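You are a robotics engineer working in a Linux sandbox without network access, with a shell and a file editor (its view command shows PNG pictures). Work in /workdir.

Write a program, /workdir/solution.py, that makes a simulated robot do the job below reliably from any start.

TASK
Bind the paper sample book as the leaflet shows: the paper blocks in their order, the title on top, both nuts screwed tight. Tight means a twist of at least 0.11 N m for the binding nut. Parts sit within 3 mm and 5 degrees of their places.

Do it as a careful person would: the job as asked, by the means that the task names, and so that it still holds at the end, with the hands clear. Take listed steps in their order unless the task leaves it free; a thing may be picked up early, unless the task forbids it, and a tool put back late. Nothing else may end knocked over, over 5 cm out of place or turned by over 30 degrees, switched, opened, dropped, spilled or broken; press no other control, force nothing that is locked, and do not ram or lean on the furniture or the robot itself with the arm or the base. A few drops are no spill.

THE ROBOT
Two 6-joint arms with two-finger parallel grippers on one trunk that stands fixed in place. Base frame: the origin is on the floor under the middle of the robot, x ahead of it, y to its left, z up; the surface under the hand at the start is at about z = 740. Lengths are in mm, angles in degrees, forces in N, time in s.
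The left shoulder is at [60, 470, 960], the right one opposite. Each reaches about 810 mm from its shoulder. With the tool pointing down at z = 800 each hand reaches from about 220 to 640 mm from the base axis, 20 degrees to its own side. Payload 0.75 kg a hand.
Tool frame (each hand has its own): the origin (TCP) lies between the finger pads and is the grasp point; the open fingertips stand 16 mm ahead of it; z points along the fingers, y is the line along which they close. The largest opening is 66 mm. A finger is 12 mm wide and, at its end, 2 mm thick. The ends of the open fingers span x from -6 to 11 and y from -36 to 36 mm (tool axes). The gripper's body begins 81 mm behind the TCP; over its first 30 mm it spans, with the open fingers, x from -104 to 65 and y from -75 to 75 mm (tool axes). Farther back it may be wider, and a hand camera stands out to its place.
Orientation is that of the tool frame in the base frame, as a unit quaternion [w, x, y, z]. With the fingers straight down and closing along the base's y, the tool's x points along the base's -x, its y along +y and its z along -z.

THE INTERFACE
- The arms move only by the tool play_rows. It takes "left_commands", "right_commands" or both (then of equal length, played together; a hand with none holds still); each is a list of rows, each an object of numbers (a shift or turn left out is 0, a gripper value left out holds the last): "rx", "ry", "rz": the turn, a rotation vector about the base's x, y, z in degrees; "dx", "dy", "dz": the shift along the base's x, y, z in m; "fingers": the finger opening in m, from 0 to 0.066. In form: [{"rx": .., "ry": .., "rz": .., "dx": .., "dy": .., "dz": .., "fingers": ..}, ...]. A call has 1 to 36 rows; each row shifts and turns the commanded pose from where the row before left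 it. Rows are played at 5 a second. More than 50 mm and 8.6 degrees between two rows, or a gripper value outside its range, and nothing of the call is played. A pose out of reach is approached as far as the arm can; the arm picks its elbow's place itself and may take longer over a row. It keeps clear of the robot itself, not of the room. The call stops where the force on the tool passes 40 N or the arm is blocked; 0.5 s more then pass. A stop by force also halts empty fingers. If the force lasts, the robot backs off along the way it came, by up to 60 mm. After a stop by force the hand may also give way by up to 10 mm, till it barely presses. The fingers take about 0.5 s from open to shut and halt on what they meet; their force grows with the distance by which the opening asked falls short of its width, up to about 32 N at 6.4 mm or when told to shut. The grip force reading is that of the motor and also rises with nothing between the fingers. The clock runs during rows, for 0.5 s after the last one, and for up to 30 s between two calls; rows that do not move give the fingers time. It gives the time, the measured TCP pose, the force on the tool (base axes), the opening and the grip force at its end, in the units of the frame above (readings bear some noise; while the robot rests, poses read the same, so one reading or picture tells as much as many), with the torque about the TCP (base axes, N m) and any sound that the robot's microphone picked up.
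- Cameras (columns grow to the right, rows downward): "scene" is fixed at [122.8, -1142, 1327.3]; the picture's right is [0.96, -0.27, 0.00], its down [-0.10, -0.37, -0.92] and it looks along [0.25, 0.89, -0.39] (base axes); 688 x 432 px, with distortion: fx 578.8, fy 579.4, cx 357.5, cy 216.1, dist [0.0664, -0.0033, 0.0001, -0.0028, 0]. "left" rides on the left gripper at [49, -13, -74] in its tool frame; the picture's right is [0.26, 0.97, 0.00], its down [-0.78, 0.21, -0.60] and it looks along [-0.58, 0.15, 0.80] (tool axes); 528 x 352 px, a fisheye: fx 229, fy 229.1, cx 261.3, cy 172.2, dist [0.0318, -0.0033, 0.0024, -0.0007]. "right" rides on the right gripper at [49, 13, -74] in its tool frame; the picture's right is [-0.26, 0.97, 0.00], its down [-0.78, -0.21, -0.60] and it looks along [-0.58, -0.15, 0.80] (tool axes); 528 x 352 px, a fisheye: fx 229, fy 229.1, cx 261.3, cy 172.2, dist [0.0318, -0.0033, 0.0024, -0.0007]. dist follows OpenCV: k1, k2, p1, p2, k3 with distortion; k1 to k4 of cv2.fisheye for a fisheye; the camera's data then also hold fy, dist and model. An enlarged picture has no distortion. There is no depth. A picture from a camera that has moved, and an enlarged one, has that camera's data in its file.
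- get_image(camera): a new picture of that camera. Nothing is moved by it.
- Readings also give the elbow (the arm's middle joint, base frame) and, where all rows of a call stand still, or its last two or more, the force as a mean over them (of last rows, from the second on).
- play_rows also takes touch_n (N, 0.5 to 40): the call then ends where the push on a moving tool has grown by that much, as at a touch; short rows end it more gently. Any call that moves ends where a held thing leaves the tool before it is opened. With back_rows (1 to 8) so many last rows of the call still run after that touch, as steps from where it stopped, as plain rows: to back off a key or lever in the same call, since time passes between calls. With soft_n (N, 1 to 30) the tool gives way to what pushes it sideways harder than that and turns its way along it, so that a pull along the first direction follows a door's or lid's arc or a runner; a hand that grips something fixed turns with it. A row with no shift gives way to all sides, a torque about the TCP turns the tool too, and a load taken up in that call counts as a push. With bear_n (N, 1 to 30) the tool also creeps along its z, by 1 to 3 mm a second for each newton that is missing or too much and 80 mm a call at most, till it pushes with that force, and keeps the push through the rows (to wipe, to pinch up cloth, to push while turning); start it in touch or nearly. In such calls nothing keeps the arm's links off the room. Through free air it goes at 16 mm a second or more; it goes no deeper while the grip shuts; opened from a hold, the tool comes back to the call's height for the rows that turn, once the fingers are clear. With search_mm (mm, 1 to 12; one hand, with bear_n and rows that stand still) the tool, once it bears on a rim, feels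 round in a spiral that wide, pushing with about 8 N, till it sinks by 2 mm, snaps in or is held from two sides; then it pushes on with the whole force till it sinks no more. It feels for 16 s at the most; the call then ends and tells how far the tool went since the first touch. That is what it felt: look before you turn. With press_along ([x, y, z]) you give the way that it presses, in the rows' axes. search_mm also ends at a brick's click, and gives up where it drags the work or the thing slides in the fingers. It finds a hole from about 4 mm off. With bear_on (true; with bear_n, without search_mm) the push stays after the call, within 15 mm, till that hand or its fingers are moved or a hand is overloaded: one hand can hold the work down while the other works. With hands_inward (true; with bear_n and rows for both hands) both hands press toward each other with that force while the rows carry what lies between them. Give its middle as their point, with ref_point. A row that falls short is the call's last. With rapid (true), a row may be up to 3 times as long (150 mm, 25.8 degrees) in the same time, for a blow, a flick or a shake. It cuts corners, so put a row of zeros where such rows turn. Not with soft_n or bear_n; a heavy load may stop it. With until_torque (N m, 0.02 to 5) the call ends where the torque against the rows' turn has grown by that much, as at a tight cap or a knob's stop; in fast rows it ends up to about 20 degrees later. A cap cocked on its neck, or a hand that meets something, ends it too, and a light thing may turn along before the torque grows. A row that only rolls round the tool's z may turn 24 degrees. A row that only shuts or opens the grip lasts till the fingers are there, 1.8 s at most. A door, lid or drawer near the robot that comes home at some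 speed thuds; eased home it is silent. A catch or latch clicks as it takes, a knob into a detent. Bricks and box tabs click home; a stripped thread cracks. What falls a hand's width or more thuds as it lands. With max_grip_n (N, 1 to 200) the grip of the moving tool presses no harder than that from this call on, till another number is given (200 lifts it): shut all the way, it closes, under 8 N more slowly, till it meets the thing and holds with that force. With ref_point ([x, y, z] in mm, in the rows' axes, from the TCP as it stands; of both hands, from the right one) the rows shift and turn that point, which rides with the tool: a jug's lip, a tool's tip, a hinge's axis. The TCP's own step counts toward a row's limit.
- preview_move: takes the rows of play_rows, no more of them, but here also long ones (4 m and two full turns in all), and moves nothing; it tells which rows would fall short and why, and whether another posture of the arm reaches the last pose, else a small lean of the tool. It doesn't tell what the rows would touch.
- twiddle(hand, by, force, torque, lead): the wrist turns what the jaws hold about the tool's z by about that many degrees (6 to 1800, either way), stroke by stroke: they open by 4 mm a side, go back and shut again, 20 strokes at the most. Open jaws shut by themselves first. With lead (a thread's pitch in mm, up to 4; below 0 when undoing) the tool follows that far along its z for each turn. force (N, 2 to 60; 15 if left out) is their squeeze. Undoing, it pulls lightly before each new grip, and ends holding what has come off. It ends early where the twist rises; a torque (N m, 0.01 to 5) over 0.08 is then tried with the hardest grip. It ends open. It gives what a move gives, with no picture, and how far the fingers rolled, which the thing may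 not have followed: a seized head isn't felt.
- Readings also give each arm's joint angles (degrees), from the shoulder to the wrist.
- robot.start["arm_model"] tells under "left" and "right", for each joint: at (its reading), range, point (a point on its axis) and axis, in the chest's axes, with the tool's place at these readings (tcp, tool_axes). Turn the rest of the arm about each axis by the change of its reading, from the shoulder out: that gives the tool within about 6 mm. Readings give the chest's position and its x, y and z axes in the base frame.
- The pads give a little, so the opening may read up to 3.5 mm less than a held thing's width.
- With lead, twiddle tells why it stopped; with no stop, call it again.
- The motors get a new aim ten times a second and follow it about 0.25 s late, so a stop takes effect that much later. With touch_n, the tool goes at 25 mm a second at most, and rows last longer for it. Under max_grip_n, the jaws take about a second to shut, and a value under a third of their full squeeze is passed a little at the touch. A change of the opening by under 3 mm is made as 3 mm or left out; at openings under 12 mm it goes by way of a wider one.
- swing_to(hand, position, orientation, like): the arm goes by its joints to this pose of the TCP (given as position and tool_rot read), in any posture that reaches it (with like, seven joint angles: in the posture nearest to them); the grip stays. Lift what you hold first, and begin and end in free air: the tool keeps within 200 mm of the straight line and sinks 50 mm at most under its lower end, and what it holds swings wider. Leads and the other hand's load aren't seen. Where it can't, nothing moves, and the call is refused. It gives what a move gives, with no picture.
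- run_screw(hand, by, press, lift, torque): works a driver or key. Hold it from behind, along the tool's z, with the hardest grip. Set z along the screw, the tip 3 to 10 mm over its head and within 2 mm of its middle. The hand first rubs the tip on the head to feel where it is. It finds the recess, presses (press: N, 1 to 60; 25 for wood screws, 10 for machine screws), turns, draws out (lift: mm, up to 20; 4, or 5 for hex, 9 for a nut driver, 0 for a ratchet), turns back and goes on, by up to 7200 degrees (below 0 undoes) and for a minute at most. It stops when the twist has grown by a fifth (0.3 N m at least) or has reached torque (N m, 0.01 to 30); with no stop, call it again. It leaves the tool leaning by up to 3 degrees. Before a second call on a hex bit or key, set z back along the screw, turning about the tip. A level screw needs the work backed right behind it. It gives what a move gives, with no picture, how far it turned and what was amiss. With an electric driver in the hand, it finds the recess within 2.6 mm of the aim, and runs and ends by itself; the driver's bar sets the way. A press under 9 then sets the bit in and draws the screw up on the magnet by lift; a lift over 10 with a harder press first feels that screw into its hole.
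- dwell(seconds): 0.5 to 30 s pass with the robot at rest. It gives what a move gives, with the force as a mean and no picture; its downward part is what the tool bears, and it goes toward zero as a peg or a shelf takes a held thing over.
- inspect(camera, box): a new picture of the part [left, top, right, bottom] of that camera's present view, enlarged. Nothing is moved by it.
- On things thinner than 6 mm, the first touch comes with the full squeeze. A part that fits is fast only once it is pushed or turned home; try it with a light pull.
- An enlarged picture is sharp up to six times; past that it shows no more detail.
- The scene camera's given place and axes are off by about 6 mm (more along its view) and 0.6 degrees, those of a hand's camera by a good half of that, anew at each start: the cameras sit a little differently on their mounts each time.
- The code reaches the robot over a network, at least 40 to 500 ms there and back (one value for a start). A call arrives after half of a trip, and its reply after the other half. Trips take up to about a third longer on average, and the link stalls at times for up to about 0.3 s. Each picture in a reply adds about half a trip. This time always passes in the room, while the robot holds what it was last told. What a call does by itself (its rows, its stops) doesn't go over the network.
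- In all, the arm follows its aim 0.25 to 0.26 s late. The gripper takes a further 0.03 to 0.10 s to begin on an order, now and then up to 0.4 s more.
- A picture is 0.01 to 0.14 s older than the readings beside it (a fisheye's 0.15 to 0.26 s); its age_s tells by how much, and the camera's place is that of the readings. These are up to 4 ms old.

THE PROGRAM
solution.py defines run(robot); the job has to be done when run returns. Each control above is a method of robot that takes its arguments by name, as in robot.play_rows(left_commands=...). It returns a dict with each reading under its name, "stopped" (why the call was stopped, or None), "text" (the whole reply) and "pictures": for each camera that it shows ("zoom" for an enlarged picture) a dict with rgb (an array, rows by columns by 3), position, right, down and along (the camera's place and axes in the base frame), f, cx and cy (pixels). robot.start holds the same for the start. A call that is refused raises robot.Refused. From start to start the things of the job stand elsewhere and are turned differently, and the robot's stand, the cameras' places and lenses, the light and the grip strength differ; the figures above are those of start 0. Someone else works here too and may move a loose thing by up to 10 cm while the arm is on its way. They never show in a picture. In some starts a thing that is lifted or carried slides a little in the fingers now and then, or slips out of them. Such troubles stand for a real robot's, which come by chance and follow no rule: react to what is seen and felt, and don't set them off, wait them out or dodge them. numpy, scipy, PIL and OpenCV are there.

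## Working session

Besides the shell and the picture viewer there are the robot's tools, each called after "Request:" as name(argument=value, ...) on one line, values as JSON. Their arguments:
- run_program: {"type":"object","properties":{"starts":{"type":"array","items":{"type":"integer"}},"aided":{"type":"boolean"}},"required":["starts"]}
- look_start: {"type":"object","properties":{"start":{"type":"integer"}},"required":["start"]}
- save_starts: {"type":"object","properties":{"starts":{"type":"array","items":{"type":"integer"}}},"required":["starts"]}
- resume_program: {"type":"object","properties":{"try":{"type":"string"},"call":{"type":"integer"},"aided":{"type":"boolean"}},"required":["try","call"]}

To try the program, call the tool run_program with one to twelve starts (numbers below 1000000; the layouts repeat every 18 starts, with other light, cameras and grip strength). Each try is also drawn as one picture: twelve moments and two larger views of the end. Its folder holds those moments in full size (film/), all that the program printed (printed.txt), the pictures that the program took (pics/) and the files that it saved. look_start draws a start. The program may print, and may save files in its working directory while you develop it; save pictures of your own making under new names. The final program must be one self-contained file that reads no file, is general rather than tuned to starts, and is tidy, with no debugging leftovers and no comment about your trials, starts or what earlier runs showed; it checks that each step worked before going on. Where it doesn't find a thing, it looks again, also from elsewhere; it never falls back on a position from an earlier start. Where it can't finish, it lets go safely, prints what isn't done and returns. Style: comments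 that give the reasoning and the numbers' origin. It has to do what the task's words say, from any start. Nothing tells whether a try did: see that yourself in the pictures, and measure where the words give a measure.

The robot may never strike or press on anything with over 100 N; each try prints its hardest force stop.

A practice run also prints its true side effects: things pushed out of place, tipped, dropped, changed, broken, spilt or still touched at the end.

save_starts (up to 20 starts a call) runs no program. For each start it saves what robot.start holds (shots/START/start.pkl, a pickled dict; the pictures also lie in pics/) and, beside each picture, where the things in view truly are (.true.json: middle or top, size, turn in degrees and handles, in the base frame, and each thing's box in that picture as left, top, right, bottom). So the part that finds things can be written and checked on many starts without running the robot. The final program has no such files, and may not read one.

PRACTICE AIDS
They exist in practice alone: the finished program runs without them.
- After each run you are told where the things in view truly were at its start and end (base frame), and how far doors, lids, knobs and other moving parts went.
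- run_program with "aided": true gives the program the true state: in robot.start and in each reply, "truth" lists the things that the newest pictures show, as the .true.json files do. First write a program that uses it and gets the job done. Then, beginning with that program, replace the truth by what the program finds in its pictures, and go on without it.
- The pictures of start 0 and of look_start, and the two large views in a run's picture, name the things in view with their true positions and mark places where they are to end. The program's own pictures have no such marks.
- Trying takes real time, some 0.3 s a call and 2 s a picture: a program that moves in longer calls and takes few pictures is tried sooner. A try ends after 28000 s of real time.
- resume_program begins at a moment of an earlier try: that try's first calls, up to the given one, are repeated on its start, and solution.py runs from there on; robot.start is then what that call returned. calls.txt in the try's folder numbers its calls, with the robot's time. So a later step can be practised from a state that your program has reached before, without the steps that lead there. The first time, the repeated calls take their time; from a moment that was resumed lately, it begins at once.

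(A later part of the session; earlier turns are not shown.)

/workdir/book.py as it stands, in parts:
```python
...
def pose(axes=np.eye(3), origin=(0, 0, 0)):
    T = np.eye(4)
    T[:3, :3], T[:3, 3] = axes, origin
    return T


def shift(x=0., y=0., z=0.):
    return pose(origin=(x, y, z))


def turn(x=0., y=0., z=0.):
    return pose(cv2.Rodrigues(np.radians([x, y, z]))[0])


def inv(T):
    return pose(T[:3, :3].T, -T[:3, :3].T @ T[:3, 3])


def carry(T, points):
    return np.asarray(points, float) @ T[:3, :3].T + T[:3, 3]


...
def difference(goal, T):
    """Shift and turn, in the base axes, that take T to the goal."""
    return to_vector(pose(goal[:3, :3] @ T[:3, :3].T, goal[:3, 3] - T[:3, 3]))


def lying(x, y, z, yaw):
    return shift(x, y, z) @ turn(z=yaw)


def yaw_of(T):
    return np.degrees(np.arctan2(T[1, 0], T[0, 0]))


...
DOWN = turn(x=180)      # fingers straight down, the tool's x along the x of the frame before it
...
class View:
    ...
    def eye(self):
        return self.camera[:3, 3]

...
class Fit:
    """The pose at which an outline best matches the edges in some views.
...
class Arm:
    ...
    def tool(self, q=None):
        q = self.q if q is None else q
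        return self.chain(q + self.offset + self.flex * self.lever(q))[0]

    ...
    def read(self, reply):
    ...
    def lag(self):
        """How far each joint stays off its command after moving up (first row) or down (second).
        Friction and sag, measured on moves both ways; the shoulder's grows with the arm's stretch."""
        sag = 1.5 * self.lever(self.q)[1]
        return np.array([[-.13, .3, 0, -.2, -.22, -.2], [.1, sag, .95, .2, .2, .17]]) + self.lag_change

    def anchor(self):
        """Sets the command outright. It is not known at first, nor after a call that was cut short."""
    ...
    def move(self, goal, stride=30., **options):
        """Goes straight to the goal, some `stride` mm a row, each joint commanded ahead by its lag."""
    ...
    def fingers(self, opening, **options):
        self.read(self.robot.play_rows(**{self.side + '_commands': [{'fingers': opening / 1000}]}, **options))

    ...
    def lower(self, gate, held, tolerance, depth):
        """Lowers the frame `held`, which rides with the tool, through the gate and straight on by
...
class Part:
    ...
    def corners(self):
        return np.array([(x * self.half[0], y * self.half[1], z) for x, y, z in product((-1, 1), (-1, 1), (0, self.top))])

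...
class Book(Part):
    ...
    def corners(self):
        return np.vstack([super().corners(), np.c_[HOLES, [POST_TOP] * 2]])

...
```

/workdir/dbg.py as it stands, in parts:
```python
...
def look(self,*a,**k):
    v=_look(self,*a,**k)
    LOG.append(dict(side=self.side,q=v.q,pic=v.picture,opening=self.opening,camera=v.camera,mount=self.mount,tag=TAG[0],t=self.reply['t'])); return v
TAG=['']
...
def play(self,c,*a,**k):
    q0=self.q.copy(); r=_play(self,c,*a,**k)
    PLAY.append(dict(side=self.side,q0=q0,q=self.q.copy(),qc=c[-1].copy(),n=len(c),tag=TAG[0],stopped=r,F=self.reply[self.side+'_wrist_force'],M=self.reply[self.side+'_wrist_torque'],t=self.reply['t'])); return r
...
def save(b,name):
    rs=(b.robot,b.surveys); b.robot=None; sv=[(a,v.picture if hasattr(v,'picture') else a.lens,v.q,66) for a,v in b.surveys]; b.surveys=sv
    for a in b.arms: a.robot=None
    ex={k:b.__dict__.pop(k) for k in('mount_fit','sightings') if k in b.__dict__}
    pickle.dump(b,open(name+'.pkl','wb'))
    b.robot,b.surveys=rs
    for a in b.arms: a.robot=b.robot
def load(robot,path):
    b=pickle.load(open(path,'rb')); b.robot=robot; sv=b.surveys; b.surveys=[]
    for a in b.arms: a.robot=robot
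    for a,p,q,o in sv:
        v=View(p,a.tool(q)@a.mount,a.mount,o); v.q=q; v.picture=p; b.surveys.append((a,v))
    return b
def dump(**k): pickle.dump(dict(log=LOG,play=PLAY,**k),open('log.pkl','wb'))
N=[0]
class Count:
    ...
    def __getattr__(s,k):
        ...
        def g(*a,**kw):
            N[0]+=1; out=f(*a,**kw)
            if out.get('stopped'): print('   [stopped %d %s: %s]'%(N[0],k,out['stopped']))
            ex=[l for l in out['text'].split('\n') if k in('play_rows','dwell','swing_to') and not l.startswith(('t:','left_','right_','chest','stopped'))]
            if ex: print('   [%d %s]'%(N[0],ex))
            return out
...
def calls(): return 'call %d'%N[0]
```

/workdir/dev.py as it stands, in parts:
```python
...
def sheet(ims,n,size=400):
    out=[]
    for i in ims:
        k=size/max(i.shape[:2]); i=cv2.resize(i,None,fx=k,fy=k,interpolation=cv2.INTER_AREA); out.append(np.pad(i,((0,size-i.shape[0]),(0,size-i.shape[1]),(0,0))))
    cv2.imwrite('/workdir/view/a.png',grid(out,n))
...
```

```bash
cd /workdir; sed -i "s/and not l.startswith(('t:','left_','right_','chest','stopped'))/and 'joints allow' not in l and not l.startswith(('t:','left_','right_','chest','stopped'))/" dbg.py; grep -v "joints allow" runs/030_start1/printed.txt | cut -c1-170 | sed 's/| holder.*//' | head -90; cat > /tmp/n7.py <<'E'
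import sys; sys.path.insert(0,'/workdir')
from dev import *
import glob
L=[l for l in pickle.load(open(sys.argv[1]+'/log.pkl','rb'))['log'] if l['tag']=='over' and l['pic'].get('model')=='fisheye']
sheet([l['pic']['rgb'][:,:,::-1] for l in L]+[cv2.imread(sorted(glob.glob(sys.argv[1]+'/pics/*scene.png'))[-1])[60:330,130:530]],2,760)
E
OMP_NUM_THREADS=1 timeout 200 python /tmp/n7.py runs/030_start1
```

```text
True [375.77   1.18 743.04   0.59  -1.23 -91.19]
[-4.23  4.13 -2.99  0.87  0.44 -0.35] F [-5.5  5.6 13.4] M [-0.04 -0.01  0.03] op 0.0
None [-0.91  1.66  1.52 -0.13  0.51  0.39] [ 52.96  42.6   68.49  -1.9   70.   140.94]
   nut [379.5  -43.56 796.83] 0.52 in tool [ 3.92 -1.6  35.89]
call 473
  miss [1.44 2.27 3.54]
0 None 119 lag -0.08 F [-1.  -1.6 -2.5] M [0.14 0.03 0.01] op 18.5 
   nut [378.66 -44.26 796.63] 0.49 in tool [ 4.35  3.49 10.46]
  miss [0.8  0.42 4.83]
1 None 119 lag -0.30 F [-1.8 -2.5 -0.8] M [0.15 0.03 0.05] op 18.9 
   nut [378.69 -45.23 795.75] 0.58 in tool [3.95 2.74 9.76]
  miss [-0.5   0.26  3.65]
2 None 119 lag -0.09 F [-0.4 -0.2 -0.5] M [0.12 0.05 0.02] op 18.9 
   nut [377.88 -45.95 795.59] 0.43 in tool [3.99 1.66 9.86]
  miss [0.2  0.48 4.6 ]
3 None 119 lag -0.20 F [-2.  -1.3  0.7] M [ 0.13 -0.08  0.02] op 18.9 
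   nut [377.46 -49.32 794.83] 1.00 in tool [ 3.19 -2.32  9.97]
  miss [-0.02  0.27  2.64]
4 None 120 lag -0.11 F [-3.  -3.8 -0.9] M [ 0.03 -0.12  0.02] op 18.9 
   nut [378.13 -49.09 794.26] 1.00 in tool [ 0.72 -1.55 12.54]
  miss [-0.15 -0.71  0.03]
5 None 120 lag -0.12 F [-0.9 -1.3  0.1] M [-0.1   0.02  0.01] op 18.9 
   nut [380.69 -48.32 794.26] 1.00 in tool [ 0.01 -0.08 13.74]
  miss [-0.86 -0.22  1.11]
6 None 120 lag -0.41 F [-1.1 -0.5 -1.3] M [-0.12 -0.03  0.03] op 18.9 
   nut [383.49 -47.86 793.9 ] 1.00 in tool [ 0.32 -0.34 13.54]
  miss [ 0.19 -1.08  0.78]
7 None 120 lag 0.20 F [-3.5 -3.3 -3.5] M [ 0.01 -0.04  0.01] op 18.9 
   nut [383.99 -47.79 793.68] 1.00 in tool [ 0.92 -0.97 12.59]
  miss [ 0.52 -0.19  0.68]
8 None 120 lag -0.21 F [-2.4 -1.9  1. ] M [0.15 0.01 0.02] op 18.9 
   nut [383.6  -48.37 793.07] 1.00 in tool [ 0.83 -0.84 13.38]
  miss [-0.61 -0.73  0.23]
9 None 120 lag -0.30 F [-1.5 -2.3 -0.9] M [-0.01 -0.14  0.01] op 18.9 
   nut [384.47 -48.08 792.89] 1.00 in tool [-0.36  0.4  12.64]
  miss [0.37 0.05 0.94]
10 None 120 lag 0.00 F [-2.  -1.8 -2. ] M [0.2  0.   0.01] op 18.9 
   nut [384.94 -47.98 792.48] 1.00 in tool [ 0.92 -0.09 12.69]
  miss [ 0.33 -0.4   0.53]
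11 None 119 lag -0.39 F [-1.7 -3.3  0.8] M [ 0.02 -0.21  0.04] op 18.9 
   nut [385.9  -47.78 792.  ] 1.00 in tool [ 0.41  0.03 13.39]
  miss [ 0.4  -0.16  1.82]
12 None 120 lag -0.07 F [-2.5 -2.1 -2.3] M [0.18 0.06 0.  ] op 18.9 
   nut [387.36 -47.33 792.09] 1.00 in tool [ 0.02  0.29 11.97]
  miss [ 0.16 -0.52  1.75]
13 None 119 lag -0.63 F [-0.1 -1.8 -0.3] M [-0.18  0.    0.03] op 18.9 
   nut [389.09 -46.9  791.6 ] 1.00 in tool [-0.92  0.54 11.95]
  miss [ 1.04 -0.43  1.14]
14 None 120 lag -0.01 F [-1.8 -1.8 -2.2] M [0.15 0.03 0.04] op 18.9 
   nut [389.14 -46.58 791.06] 1.00 in tool [-0.3   0.13 12.  ]
  miss [-0.48  0.54 -0.28]
15 None 120 lag -0.16 F [-0.9 -1.8 -0.2] M [ 0.02 -0.05  0.04] op 18.9 
   nut [391.57 -45.98 791.07] 1.00 in tool [-0.42  1.2  13.75]
  miss [0.66 0.48 1.14]
16 None 120 lag 0.14 F [-1.1 -2.2  1.1] M [0.12 0.06 0.04] op 18.9 
   nut [393.14 -45.67 791.1 ] 1.00 in tool [-0.48 -0.02 13.17]
  miss [-0.97 -1.94 -1.11]
17 None 120 lag 0.10 F [-0.1 -2.  -1.6] M [-0.04  0.04  0.06] op 18.9 
   nut [392.77 -45.33 790.23] 0.70 in tool [ 5.29 -0.3  16.88]
  miss [-1.54 -1.68 -2.11]
18 None 118 lag -0.45 F [0.9 2.  0.3] M [-0.14 -0.07  0.11] op 18.1 
   nut [392.69 -46.5  790.13] 1.00 in tool [ 2.83 -2.29 15.67]
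  miss [ 0.5  -0.06  1.49]
19 None 119 lag -0.41 F [0.7 0.6 1.3] M [-0.13  0.03  0.1 ] op 18.9 
   nut [392.75 -45.99 789.63] 1.00 in tool [ 0.05  0.69 12.18]
  miss [0.31 0.02 0.97]
20 None 119 lag -0.86 F [-1.1 -0.4  0.3] M [ 0.01 -0.04  0.2 ] op 18.9 
   nut [391.13 -46.73 789.49] 1.00 in tool [ 2.95 -1.52 12.06]
  miss [-0.74  0.38  1.94]
   [stopped 624 play_rows: stopped in row 3 (right hand): the torque grew by the amount asked; the commanded pose is now the measured one]
21 stopped in row 3 (right hand): the torque grew by the amount asked; the commanded pose is now the measured one 11 lag 0.00 F [0.7 0.7 1.9] M [-0.13 -0.04 -0.04] op 18.
call 624
```

View /workdir/view/a.png

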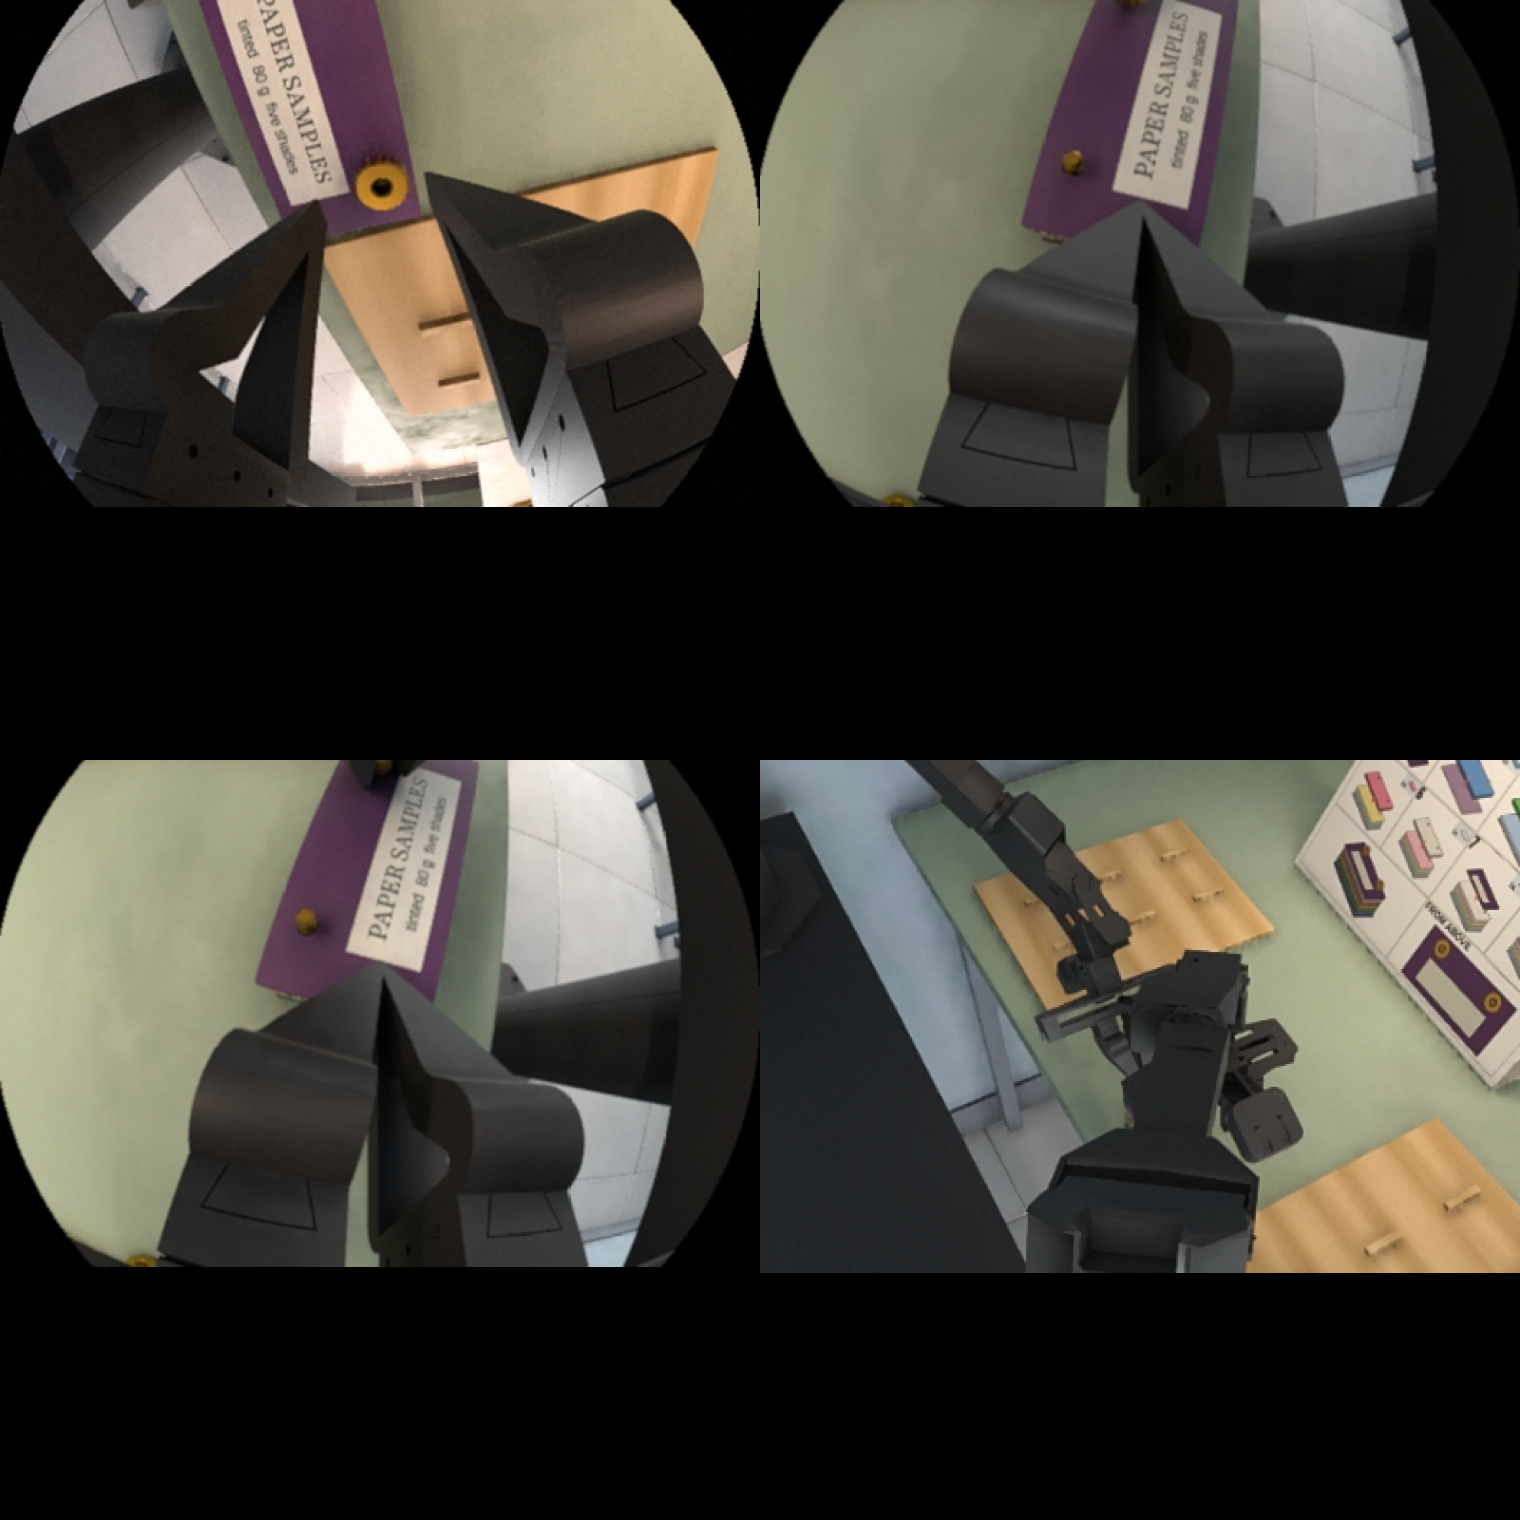

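```bash
cd /workdir
cat > solution.py <<'E'
import sys,traceback; sys.path.insert(0,'/workdir')
from dbg import *
def run(robot):
  try:
    robot=Count(robot); N[0]=473
    b=load(robot,'/workdir/runs/030_start1/held.pkl')
    for a in b.arms: a.read(robot.start)
    a=b.arms[1]; h=b.arms[0]; nut=b.nut; TAG[0]='over'; book=b.book
    def W(a=a): return 'lag %.2f M %.2f op %.1f g %.0f'%((a.q-a.command)[5],a.reply[a.side+'_wrist_torque'][2],a.opening,a.reply[a.side+'_gripper_force'])
    def roll(to,step=23,**k):
        c=a.command.copy(); n=int(np.ceil(abs(to-c[5])/step))
        return a.play([np.r_[c[:5],v] for v in np.linspace(c[5],to,n+1)[1:]],**k)
    def tru():
        T=robot.get_image(camera='right')['truth']; T=T['things'] if isinstance(T,dict) else T
        n=[t for t in T if t['name']=='binding nut' and t['centre'][2]>780]; c=[t for t in T if t['name'] in('back cover','front cover')]
        return (n[0]['centre'],c[0]['yaw'],(c[0]['yaw']-n[0]['yaw'])%360) if n and c else None
    def see():
        v=a.look(carry(nut.pose,nut.corners()*3.5*(1,1,.2)))
        f=max((Fit(v,shift(x,y)@shift(*nut.pose[:3,3]),nut.outline,(4,4,2,1,1,.1),4) for x,y in product((0,-6,6),repeat=2)),key=lambda f:f.share); nut.pose=f.pose
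        return '%s %.2f in tool %s'%(f.pose[:3,3].round(1),f.share,carry(inv(a.tool()),f.pose[:3,3]).round(1))
    print(see())
    goal=lying(*nut.pose[:2,3],nut.pose[2,3]-5.9,yaw_of(a.tool()))@inv(shift(.5,0,12.5)@DOWN)
    a.move(shift(z=10)@goal,10); d=a.lower(shift(z=3)@goal,np.eye(4),.7,1.5); print(d,difference(goal,a.tool()))
    a.play([a.q-a.lag().mean(0)])
    for k in range(16):
        a.fingers(0); roll(165); w=W(); a.fingers(30); roll(45); print(k,w,tru(),see() if k%4==0 else '')
    save(b,'near'); print(calls())
    for k in range(6):
        a.fingers(0); out=[]
        for j in range(12):
            roll(a.command[5]+10); t=tru(); out.append('%.2f/%.1f/%s'%(a.reply['right_wrist_torque'][2],a.command[5]-a.q[5],t and int(t[2])))
        print(' '.join(out),W()); a.fingers(30); roll(45); print(tru(),see())
    a.move(shift(z=40)@a.tool())
  except Exception: traceback.print_exc(file=sys.stdout)
  finally: dump()
E
```

```text
(no output)
```

Request:
resume_program(try="030_start1", call=473, aided=true)

```text
start 1: the program ran to its end; ended at 934 s after 278 calls; force stops 0; side effects: book cover is still touched; picture: runs/031_start1/film.png
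truly, at the start (base frame, mm): back cover middle [487.0, 40.0, 768.0], turned -125.0 degrees; blue paper block middle [482.0, -239.0, 760.0], turned -90.0 degrees; green paper block middle [401.0, 361.0, 760.0], turned -92.0 degrees; yellow paper block middle [591.0, 355.0, 760.0], turned -95.0 degrees; pink paper block middle [387.0, -240.0, 760.0], turned -90.0 degrees; white paper block middle [496.0, 358.0, 760.0], turned -92.0 degrees; front cover middle [577.0, -238.0, 757.0], turned -92.0 degrees; binding nut middle [463.0, 214.0, 750.0], turned 179.0 degrees; binding nut middle [594.0, -119.0, 753.0], turned 71.0 degrees; cover board middle [472.0, -229.0, 748.0], turned -89.0 degrees; paper board middle [485.0, 348.0, 748.0], turned -92.0 degrees
truly, at the end (base frame, mm): back cover middle [364.0, -12.0, 768.0], turned -97.0 degrees; blue paper block middle [363.0, -12.0, 747.0], turned -97.0 degrees; green paper block middle [364.0, -11.0, 755.0], turned -97.0 degrees; yellow paper block middle [363.0, -11.0, 763.0], turned -97.0 degrees; pink paper block middle [364.0, -11.0, 771.0], turned -97.0 degrees; white paper block middle [363.0, -11.0, 778.0], turned -97.0 degrees; front cover middle [364.0, -12.0, 784.0], turned -97.0 degrees; binding nut middle [463.0, 214.0, 750.0], turned 179.0 degrees; binding nut middle [376.0, -54.0, 790.0], turned 54.0 degrees; cover board middle [474.0, -231.0, 748.0], turned -89.0 degrees; paper board middle [485.0, 348.0, 748.0], turned -92.0 degrees; sample book leaflet middle [808.0, 101.0, 873.0], turned -94.0 degrees
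9 g 25 ([379.0, -54.0, 795.0], -94.0, 317.0) 
6 lag -0.30 M 0.02 op 18.9 g 24 ([378.0, -54.0, 794.0], -95.0, 76.0) 
7 lag -0.03 M 0.00 op 18.9 g 26 ([379.0, -54.0, 794.0], -94.0, 197.0) 
8 lag -0.31 M 0.04 op 18.9 g 25 ([379.0, -54.0, 794.0], -94.0, 316.0) [382.4 -48.4 793.7] 1.00 in tool [ 0.2 -0.9  9.6]
9 lag -0.34 M 0.00 op 18.9 g 25 ([379.0, -54.0, 793.0], -94.0, 76.0) 
10 lag -0.60 M 0.07 op 18.9 g 25 ([379.0, -54.0, 793.0], -94.0, 195.0) 
11 lag -0.28 M 0.05 op 18.9 g 25 ([378.0, -54.0, 793.0], -95.0, 313.0) 
12 lag 0.11 M 0.00 op 18.9 g 25 ([379.0, -53.0, 792.0], -94.0, 74.0) [383.2 -48.  792.1] 1.00 in tool [-0.5  0.1 10.5]
13 lag -0.12 M -0.01 op 18.9 g 25 ([378.0, -54.0, 792.0], -95.0, 193.0) 
14 lag -0.17 M -0.04 op 18.9 g 25 ([380.0, -54.0, 792.0], -94.0, 313.0) 
15 lag -0.33 M 0.02 op 18.9 g 25 ([379.0, -54.0, 791.0], -95.0, 72.0) 
call 576
0.02/0.7/81 0.03/0.4/91 0.03/0.5/101 0.05/0.0/112 -0.02/0.1/122 -0.01/0.1/132 0.05/0.4/141 0.00/0.4/151 0.01/0.1/162 0.01/0.4/171 0.02/-0.1/182 0.05/0.2/191 lag -0.24 M 0.05 op 18.9 g 25
([378.0, -54.0, 791.0], -95.0, 191.0) [382.7 -48.8 790.6] 1.00 in tool [ 0.5 -0.6 12. ]
0.05/0.4/201 0.03/0.4/211 0.04/0.4/221 0.03/0.2/231 0.02/0.5/241 0.03/0.4/251 0.01/0.1/261 -0.02/0.2/271 0.00/0.2/281 0.01/0.3/291 0.03/0.4/301 0.06/0.6/312 lag -0.59 M 0.06 op 18.9 g 25
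([380.0, -53.0, 791.0], -94.0, 312.0) [383.4 -48.4 790. ] 1.00 in tool [ 0.1 -0.1 12.1]
0.02/0.6/321 0.04/0.7/331 -0.01/0.5/340 0.04/0.6/350 0.05/0.4/0 0.01/0.5/10 0.03/0.8/20 0.04/0.4/30 0.07/0.3/40 0.08/0.6/50 0.08/0.6/60 0.04/0.5/70 lag -0.48 M 0.04 op 18.9 g 25
([379.0, -54.0, 790.0], -95.0, 70.0) [383.1 -48.5 789.7] 1.00 in tool [ 0.9 -0.9 12.9]
0.05/0.8/79 0.13/0.5/89 0.08/0.4/99 0.08/0.5/109 0.06/0.6/119 0.08/0.6/129 0.08/0.7/139 0.09/0.7/149 0.06/0.8/157 0.09/0.8/167 0.07/0.6/177 0.11/0.8/183 lag -0.78 M 0.11 op 18.9 g 24
([379.0, -54.0, 790.0], -95.0, 183.0) [382.7 -48.3 789.7] 1.00 in tool [ 0.2  0.3 12.9]
0.10/0.8/192 0.11/0.8/201 0.13/1.1/209 0.18/1.1/209 0.11/1.1/209 0.07/0.8/209 0.17/1.4/209 0.15/1.4/209 0.13/1.1/209 0.13/0.8/209 0.14/1.3/209 0.14/1.2/208 lag -1.23 M 0.14 op 18.9 g 25
([377.0, -54.0, 790.0], -97.0, 208.0) [380.9 -48.4 789.6] 1.00 in tool [ 2.6  0.6 12.7]
0.13/0.8/209 0.18/1.0/209 0.16/1.3/209 0.13/1.0/209 0.15/1.3/209 0.12/1.2/209 0.16/1.0/209 0.13/0.9/209 0.14/0.9/209 0.11/0.8/209 0.17/1.1/209 0.14/1.1/208 lag -1.08 M 0.14 op 18.9 g 25
([376.0, -54.0, 790.0], -98.0, 208.0) [380.3 -48.4 789.7] 1.00 in tool [ 3.9  1.7 13. ]
```

```bash
cd /workdir
python - <<'E'
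s=open('/workdir/solution.py').read()
a=s.index("    print(see())"); b=s.index("  except")
s=s[:a]+'''    def M(): return a.reply['right_wrist_torque'][2]
    def steps(n,d,t=True):
        out=[]; ms=[]
        for j in range(n):
            roll(a.command[5]+d); x=tru() if t else None; ms.append((M(),a.command[5]-a.q[5])); out.append('%.2f/%.1f'%ms[-1]+('/%d'%x[2] if x else ''))
        print(' '.join(out) if t else '','mean',np.mean(ms[2:],0).round(3).tolist())
    print('free'); steps(12,5,False); steps(12,-5,False)
    for k in range(5):
        a.fingers(0); roll(165); w=W(); a.fingers(30); roll(45)
    print(w,tru(),see()); roll(105); save(b,'tight'); print(calls())
    a.fingers(0); print('undo'); steps(14,-2); print('redo'); steps(24,2)
    a.fingers(30); roll(105)
    r=a.read(robot.twiddle(hand='right',by=60,torque=.2,lead=1)); print([l for l in r['text'].split('\\n') if not l.startswith(('left','chest'))]); print(tru())
'''+s[b:]
s=s.replace("N[0]=473","N[0]=576").replace("030_start1/held","031_start1/near")
open('/workdir/solution.py','w').write(s)
E
```

```text
(no output)
```

Request:
resume_program(try="031_start1", call=576, aided=true)

```text
start 1: the program ran to its end; ended at 948 s after 128 calls; force stops 0; side effects: book cover is still touched; picture: runs/032_start1/film.png
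truly, at the start (base frame, mm): back cover middle [487.0, 40.0, 768.0], turned -125.0 degrees; blue paper block middle [482.0, -239.0, 760.0], turned -90.0 degrees; green paper block middle [401.0, 361.0, 760.0], turned -92.0 degrees; yellow paper block middle [591.0, 355.0, 760.0], turned -95.0 degrees; pink paper block middle [387.0, -240.0, 760.0], turned -90.0 degrees; white paper block middle [496.0, 358.0, 760.0], turned -92.0 degrees; front cover middle [577.0, -238.0, 757.0], turned -92.0 degrees; binding nut middle [463.0, 214.0, 750.0], turned 179.0 degrees; binding nut middle [594.0, -119.0, 753.0], turned 71.0 degrees; cover board middle [472.0, -229.0, 748.0], turned -89.0 degrees; paper board middle [485.0, 348.0, 748.0], turned -92.0 degrees
truly, at the end (base frame, mm): back cover middle [367.0, -11.0, 768.0], turned -93.0 degrees; front cover middle [367.0, -12.0, 784.0], turned -93.0 degrees; binding nut middle [463.0, 214.0, 750.0], turned 179.0 degrees; binding nut middle [383.0, -52.0, 790.0], turned 31.0 degrees; cover board middle [474.0, -231.0, 748.0], turned -89.0 degrees; paper board middle [485.0, 348.0, 748.0], turned -92.0 degrees; sample book leaflet middle [808.0, 101.0, 873.0], turned -94.0 degrees
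free
 mean [0.007, 0.039]
 mean [0.005, -0.027]
lag -0.90 M 0.13 op 18.9 g 25 ([378.0, -54.0, 790.0], -95.0, 236.0) [382.5 -48.4 789.7] 1.00 in tool [ 0.9 -0.8 13.6]
call 623
undo
-0.07/-0.6/235 -0.02/-0.3/233 -0.07/-0.5/231 -0.07/-0.7/229 -0.05/-0.4/227 -0.04/-0.6/225 -0.09/-0.5/224 -0.11/-0.3/222 -0.01/-0.6/220 -0.04/-0.5/218 -0.10/-0.6/216 -0.12/-0.4/214 -0.05/-0.4/212 -0.06/-0.8/211 mean [-0.068, -0.531]
redo
0.08/1.1/211 0.06/0.9/213 0.06/0.6/215 0.12/0.7/217 0.06/0.9/219 0.09/1.2/221 0.07/0.4/223 0.09/0.8/225 0.07/1.1/227 0.09/0.5/229 0.09/0.8/231 0.11/1.1/233 0.15/0.9/235 0.18/1.1/236 0.14/1.0/235 0.15/1.3/236 0.14/1.5/236 0.12/0.9/236 0.14/1.1/236 0.11/0.8/236 0.15/1.0/236 0.06/0.5/236 0.17/1.2/236 0.16/1.2/236 mean [0.115, 0.936]
['t: 947.5', 'right_position: [385.3, -52.9, 807.6]', 'right_tool_rot: [0.008, 0.424, 0.906, -0.014]', 'right_wrist_force: [0.7, 1.0, 0.6]', 'right_mean force: [0.18, 0.36, 0.52]', 'right_wrist_torque: [-0.1, 0.02, 0.01]', 'right_grip_width: 51.1', 'right_gripper_force: 0.0', 'right_joint angles: [52.5, 46.1, 0.0, 66.9, -1.2, 68.3, 103.0]', 'right_elbow: [217.0, -266.0, 1125.0]', 'fingers rolled: 60.0', 'strokes: 2']
([383.0, -52.0, 790.0], -93.0, 236.0)
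```

```bash
cd /workdir
python - <<'E'
s=open('/workdir/solution.py').read()
a=s.index("    print('free')"); b=s.index("  except")
s=s[:a]+'''    roll(45)
    def stroke(name,n,step=23,**k):
        for j in range(n):
            a.fingers(0); roll(165,step,**k); w=W(); a.fingers(30); roll(45); print(name,w,tru()[2],see()[-18:])
    stroke('fast',4); stroke('slow',2,6)
    for x,z in ((3,13),(0,11.5),(-2.5,13),(0,15)):
        goal=lying(*nut.pose[:3,3],yaw_of(a.tool()))@inv(shift(x,0,z)@DOWN)
        a.move(shift(z=10)@goal,10); d=a.lower(shift(z=3)@goal,np.eye(4),.7,2); a.play([a.q-a.lag().mean(0)]); print('at',see())
        stroke('x%g z%g'%(x,z),2)
    a.fingers(0); steps(8,4); r=a.read(robot.dwell(seconds=10)); print(W())
'''+s[b:]
s=s.replace("N[0]=576","N[0]=623").replace("031_start1/near","032_start1/tight")
open('/workdir/solution.py','w').write(s)
E
```

```text
(no output)
```

Request:
resume_program(try="032_start1", call=623, aided=true)

```text
start 1: the program ran to its end; ended at 1149 s after 256 calls; force stops 0; side effects: book cover is still touched; picture: runs/033_start1/film.png
truly, at the start (base frame, mm): back cover middle [487.0, 40.0, 768.0], turned -125.0 degrees; blue paper block middle [482.0, -239.0, 760.0], turned -90.0 degrees; green paper block middle [401.0, 361.0, 760.0], turned -92.0 degrees; yellow paper block middle [591.0, 355.0, 760.0], turned -95.0 degrees; pink paper block middle [387.0, -240.0, 760.0], turned -90.0 degrees; white paper block middle [496.0, 358.0, 760.0], turned -92.0 degrees; front cover middle [577.0, -238.0, 757.0], turned -92.0 degrees; binding nut middle [463.0, 214.0, 750.0], turned 179.0 degrees; binding nut middle [594.0, -119.0, 753.0], turned 71.0 degrees; cover board middle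 [472.0, -229.0, 748.0], turned -89.0 degrees; paper board middle [485.0, 348.0, 748.0], turned -92.0 degrees
truly, at the end (base frame, mm): back cover middle [357.0, -10.0, 768.0], turned -104.0 degrees; yellow paper block middle [357.0, -10.0, 763.0], turned -104.0 degrees; front cover middle [358.0, -11.0, 784.0], turned -104.0 degrees; binding nut middle [463.0, 214.0, 750.0], turned 179.0 degrees; binding nut middle [365.0, -54.0, 790.0], turned 35.0 degrees; cover board middle [474.0, -231.0, 748.0], turned -89.0 degrees; paper board middle [485.0, 348.0, 748.0], turned -92.0 degrees; sample book leaflet middle [808.0, 101.0, 873.0], turned -94.0 degrees
fast lag -1.00 M 0.12 op 18.9 g 25 236.0 l [ 0.4 -0.1 13.1]
fast lag -0.63 M 0.15 op 18.5 g 25 235.0 l [ 4.9 -1.  13.2]
   [stopped 638 play_rows: stopped in row 6 (right hand): the held thing left the tool; the commanded pose is now the measured one]
fast lag 0.00 M -0.03 op 0.0 g 20 221.0 l [19.3 19.3 17.2]
fast lag 0.50 M 0.00 op 0.0 g 19 221.0 l [23.1 20.2 16.1]
slow lag 0.33 M 0.03 op 0.0 g 19 222.0 l [27.9 20.5 16. ]
slow lag 0.29 M -0.01 op 0.0 g 20 221.0 l [28.1 20.1 16.6]
at [368.2 -43.6 789.8] 1.00 in tool [ 2.  -2.7 23.9]
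x3 z13 lag 0.28 M -0.04 op 0.0 g 19 221.0 l [ 2.7 -4.1 29.3]
x3 z13 lag 0.38 M 0.00 op 0.0 g 20 221.0 l [ 2.6 -3.7 28.4]
at [368.4 -43.5 789.6] 0.99 in tool [-1.7 -0.7 20.4]
x0 z11.5 lag 0.40 M 0.01 op 0.0 g 20 221.0 l [ 0.7 -9.  30.4]
x0 z11.5 lag 0.60 M 0.00 op 0.0 g 19 221.0 l [-0.1 -8.9 29.2]
at [368.7 -48.3 789.6] 1.00 in tool [-2.8 -2.3 26.1]
x-2.5 z13 lag 0.26 M -0.02 op 0.0 g 20 221.0 l [-1.9 -2.4 28.9]
x-2.5 z13 lag 0.38 M 0.00 op 0.0 g 20 221.0 l [-1.6 -2.1 30.4]
at [369.2 -48.6 789.9] 1.00 in tool [-1.4 -1.4 27.3]
x0 z15 lag 0.50 M 0.01 op 0.0 g 20 221.0 l [-0.  -2.5 32.7]
x0 z15 lag 0.30 M 0.01 op 0.0 g 19 221.0 l [-0.1 -2.9 33.8]
0.03/1.2/221 -0.01/1.1/221 -0.02/1.1/221 0.00/0.8/221 -0.01/0.9/221 -0.01/0.9/221 -0.01/1.1/221 -0.01/0.8/221 mean [-0.01, 0.927]
lag -0.85 M 0.02 op 0.0 g 20
```

```bash
cd /workdir
python - <<'E'
s=open('/workdir/solution.py').read()
a=s.index("    roll(45)\n    def stroke"); b=s.index("  except")
s=s[:a]+'''    def trial(name,x,z,rx=0,ry=0,side=0):
        a.fingers(32); roll(100); see()
        goal=lying(*nut.pose[:3,3],yaw_of(a.tool()))@turn(rx,ry)@inv(shift(x,side,z)@DOWN)
        a.move(shift(z=12)@goal,10); a.move(shift(z=6)@goal,10); d=a.lower(shift(z=3)@goal,np.eye(4),.7,2); a.play([a.q-a.lag().mean(0)]); w=see()[-18:]
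        a.fingers(0); ms=[]
        for j in range(12):
            if roll(a.command[5]+2.5): return True
            ms.append((M(),a.command[5]-a.q[5]))
        print(name,w,'mean',np.mean(ms[2:],0).round(3).tolist(),'max',np.max(ms,0).round(2).tolist(),W(),tru()[2])
    for t in (('base',0,13),('pad',4,13),('deep',1,11),('shallow',1,16),('rx4',1,13,4),('rx-4',1,13,-4),('ry6',1,13,0,6),('side3',1,13,0,0,3),('base',1,13)):
        if trial(*t): break
'''+s[b:]
open('/workdir/solution.py','w').write(s)
E
```

```text
(no output)
```

Request:
resume_program(try="032_start1", call=623, aided=true)

```text
start 1: the program ran to its end; ended at 1089 s after 224 calls; force stops 0; side effects: book cover is still touched; book nut1 is still touched; picture: runs/034_start1/film.png
truly, at the start (base frame, mm): back cover middle [487.0, 40.0, 768.0], turned -125.0 degrees; blue paper block middle [482.0, -239.0, 760.0], turned -90.0 degrees; green paper block middle [401.0, 361.0, 760.0], turned -92.0 degrees; yellow paper block middle [591.0, 355.0, 760.0], turned -95.0 degrees; pink paper block middle [387.0, -240.0, 760.0], turned -90.0 degrees; white paper block middle [496.0, 358.0, 760.0], turned -92.0 degrees; front cover middle [577.0, -238.0, 757.0], turned -92.0 degrees; binding nut middle [463.0, 214.0, 750.0], turned 179.0 degrees; binding nut middle [594.0, -119.0, 753.0], turned 71.0 degrees; cover board middle [472.0, -229.0, 748.0], turned -89.0 degrees; paper board middle [485.0, 348.0, 748.0], turned -92.0 degrees
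truly, at the end (base frame, mm): back cover middle [358.0, -10.0, 768.0], turned -104.0 degrees; white paper block middle [358.0, -10.0, 778.0], turned -104.0 degrees; front cover middle [358.0, -11.0, 784.0], turned -103.0 degrees; binding nut middle [463.0, 214.0, 750.0], turned 179.0 degrees; binding nut middle [366.0, -54.0, 790.0], turned 20.0 degrees; cover board middle [474.0, -231.0, 748.0], turned -89.0 degrees; paper board middle [485.0, 348.0, 748.0], turned -92.0 degrees; sample book leaflet middle [808.0, 101.0, 873.0], turned -94.0 degrees
base l [ 1.   0.5 13.6] mean [0.114, 0.77] max [0.19, 1.35] lag -0.45 M 0.08 op 18.9 g 25 236.0
pad l [ 5.6  0.2 11.7] mean [0.125, 0.866] max [0.18, 1.45] lag -0.53 M 0.11 op 18.9 g 25 235.0
deep l [ 1.9  0.3 11.3] mean [0.127, 0.838] max [0.16, 1.32] lag -0.52 M 0.13 op 18.9 g 25 235.0
shallow l [ 2.6  0.1 17. ] mean [0.118, 1.029] max [0.19, 1.31] lag -0.75 M 0.10 op 18.5 g 25 236.0
rx4 l [ 1.1 -0.1 13.2] mean [0.126, 1.024] max [0.17, 1.41] lag -0.77 M 0.08 op 18.9 g 25 235.0
rx-4 l [ 0.4  0.  13.5] mean [0.134, 1.004] max [0.2, 1.17] lag -1.07 M 0.07 op 18.9 g 25 236.0
ry6 l [ 1.3 -0.  12.4] mean [0.166, 1.219] max [0.22, 1.51] lag -1.13 M 0.12 op 18.9 g 25 235.0
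side3 l [ 1.3  3.1 12.7] mean [0.161, 1.277] max [0.2, 1.64] lag -0.83 M 0.11 op 18.9 g 24 236.0
base l [ 2.5  1.6 16. ] mean [0.137, 1.078] max [0.22, 1.67] lag -0.72 M 0.11 op 18.9 g 25 236.0
```

```bash
cd /workdir
grep -h -E "^(site|placed)" runs/023_*/printed.txt runs/02[012]*/printed.txt; grep -h "lower" runs/023_start13/printed.txt runs/023_start1/printed.txt | cut -c1-420 | head -12; cat runs/023_start13/printed.txt | tail -12 | cut -c1-200
```

```text
site [370.   0. 740.   0.   0. -90.]
placed [370.01  -2.25 742.86  -0.18   0.16 -89.7 ] call 93
site [425.   0. 740.   0.   0. -90.]
placed [426.12   0.52 741.27   0.13   0.2  -90.36] call 103
site [330.  45. 740.   0.   0. -90.]
placed [328.84  42.15 736.9    0.55   0.52 -88.88] call 72
site [420.   0. 740.   0.   0. -90.]
placed [420.75  -0.77 738.56   0.11   0.49 -90.29] call 95
site [350.   0. 740.   0.   0. -90.]
placed [350.63  -1.65 741.6    0.01  -0.18 -90.19] call 71
  lower 39.8 short 6/3.2 6/0.6 6/0.5 5/0.6 7/0.5 5/0.6 4/0.5 1/0.5 0/0.7 -4/1.6 -7/2.4 -11/1.2 -13/0.8 -13/0.9 -13/1.1 -13/1.3 push 9.4 F 12.0
  lower 39.8 short 7/1.9 7/1.4 8/0.7 7/0.9 7/0.9 7/0.8 7/1.1 7/0.5 7/0.2 7/0.2 6/0.5 4/0.7 1/0.3 0/1.0 -3/1.3 -6/2.0 -10/1.4 -13/1.0 -14/0.4 -13/0.7 -13/0.7 push 9.9 F 11.4
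  lower 1.8 short 6/2.9 6/0.2 6/1.1 6/1.1 6/0.9 6/0.8 6/0.8 6/0.7 6/1.0 5/0.8 5/0.8 5/0.8 5/0.6 5/0.6 5/0.6 5/0.8 5/0.9 5/0.8 4/0.1 2/0.8 1/0.5 -1/1.0 -4/1.4 -6/2.3 -8/0.4 -12/1.5 -16/2.4 -21/2.9 -24/2.2 -27/0.8 -31/0.9 -37/3.0 -40/2.2 -43/0.8 -46/0.4 -51/2.1 -51/1.0 -51/0.6 -51/0.4 push 11.1 F 15.0
  lower 0.6 short 6/2.8 6/0.9 5/0.8 5/0.8 6/0.7 6/0.8 6/0.3 6/0.2 4/0.4 4/0.8 1/0.9 1/0.8 1/0.9 1/1.3 1/1.0 1/1.2 1/0.8 0/0.9 -1/0.8 -5/1.2 -9/2.5 -12/2.6 -16/1.9 -17/0.3 -23/1.2 -27/1.6 -30/1.2 -33/0.3 -38/1.6 -43/1.9 -43/0.5 -44/0.4 -44/0.4 -45/0.4 -45/0.5 push 11.7 F 15.6
  lower 4.9 short 5/2.5 5/0.4 4/1.5 4/1.4 4/1.3 4/0.2 4/0.2 2/0.4 0/0.5 -2/0.8 -5/1.1 -10/2.0 -14/2.1 -16/0.3 -19/0.7 -24/2.1 -29/2.8 -31/1.8 -32/0.2 -32/0.4 -32/0.3 push 9.2 F 10.5
  lower 0.7 short 4/3.7 5/0.9 5/1.1 5/0.9 5/0.5 5/0.9 5/0.8 4/0.7 4/0.6 4/0.6 4/0.6 4/0.6 4/0.3 3/0.1 2/1.2 0/0.4 -1/1.5 -4/2.1 -5/2.7 -8/1.4 -15/2.4 -18/2.9 -20/1.4 -25/2.0 -28/1.5 -28/0.7 -29/0.6 push 8.1 F 9.2
  lower 0.4 short 6/3.2 6/0.7 6/0.3 7/1.0 6/1.0 6/0.9 5/0.1 5/0.1 2/0.2 1/0.2 -1/0.8 -5/0.8 -9/1.1 -13/0.4 -13/1.0 -16/1.1 -16/1.2 -21/0.5 push 4.6 F 9.7
  lower 0.2 short 4/1.7 5/0.9 5/0.8 5/0.2 5/0.3 5/0.3 1/0.6 1/0.7 -1/0.4 -5/1.4 -9/1.3 -12/0.5 -13/0.2 push 4.1 F 6.5
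  File "/workdir/book.py", line 973, in check_book
    if not self.locate(self.book, arm):
           ~~~~~~~~~~~^^^^^^^^^^^^^^^^
  File "/workdir/book.py", line 830, in locate
    self.find(thing, len(self.surveys), level)
    ~~~~~~~~~^^^^^^^^^^^^^^^^^^^^^^^^^^^^^^^^^
  File "/workdir/book.py", line 755, in find
    part.pose = self.search(part, recognise, since)
                ~~~~~~~~~~~^^^^^^^^^^^^^^^^^^^^^^^^
  File "/workdir/book.py", line 747, in search
    raise Trouble(f'the {thing.name} is nowhere to be seen')
book.Trouble: the book is nowhere to be seen
```

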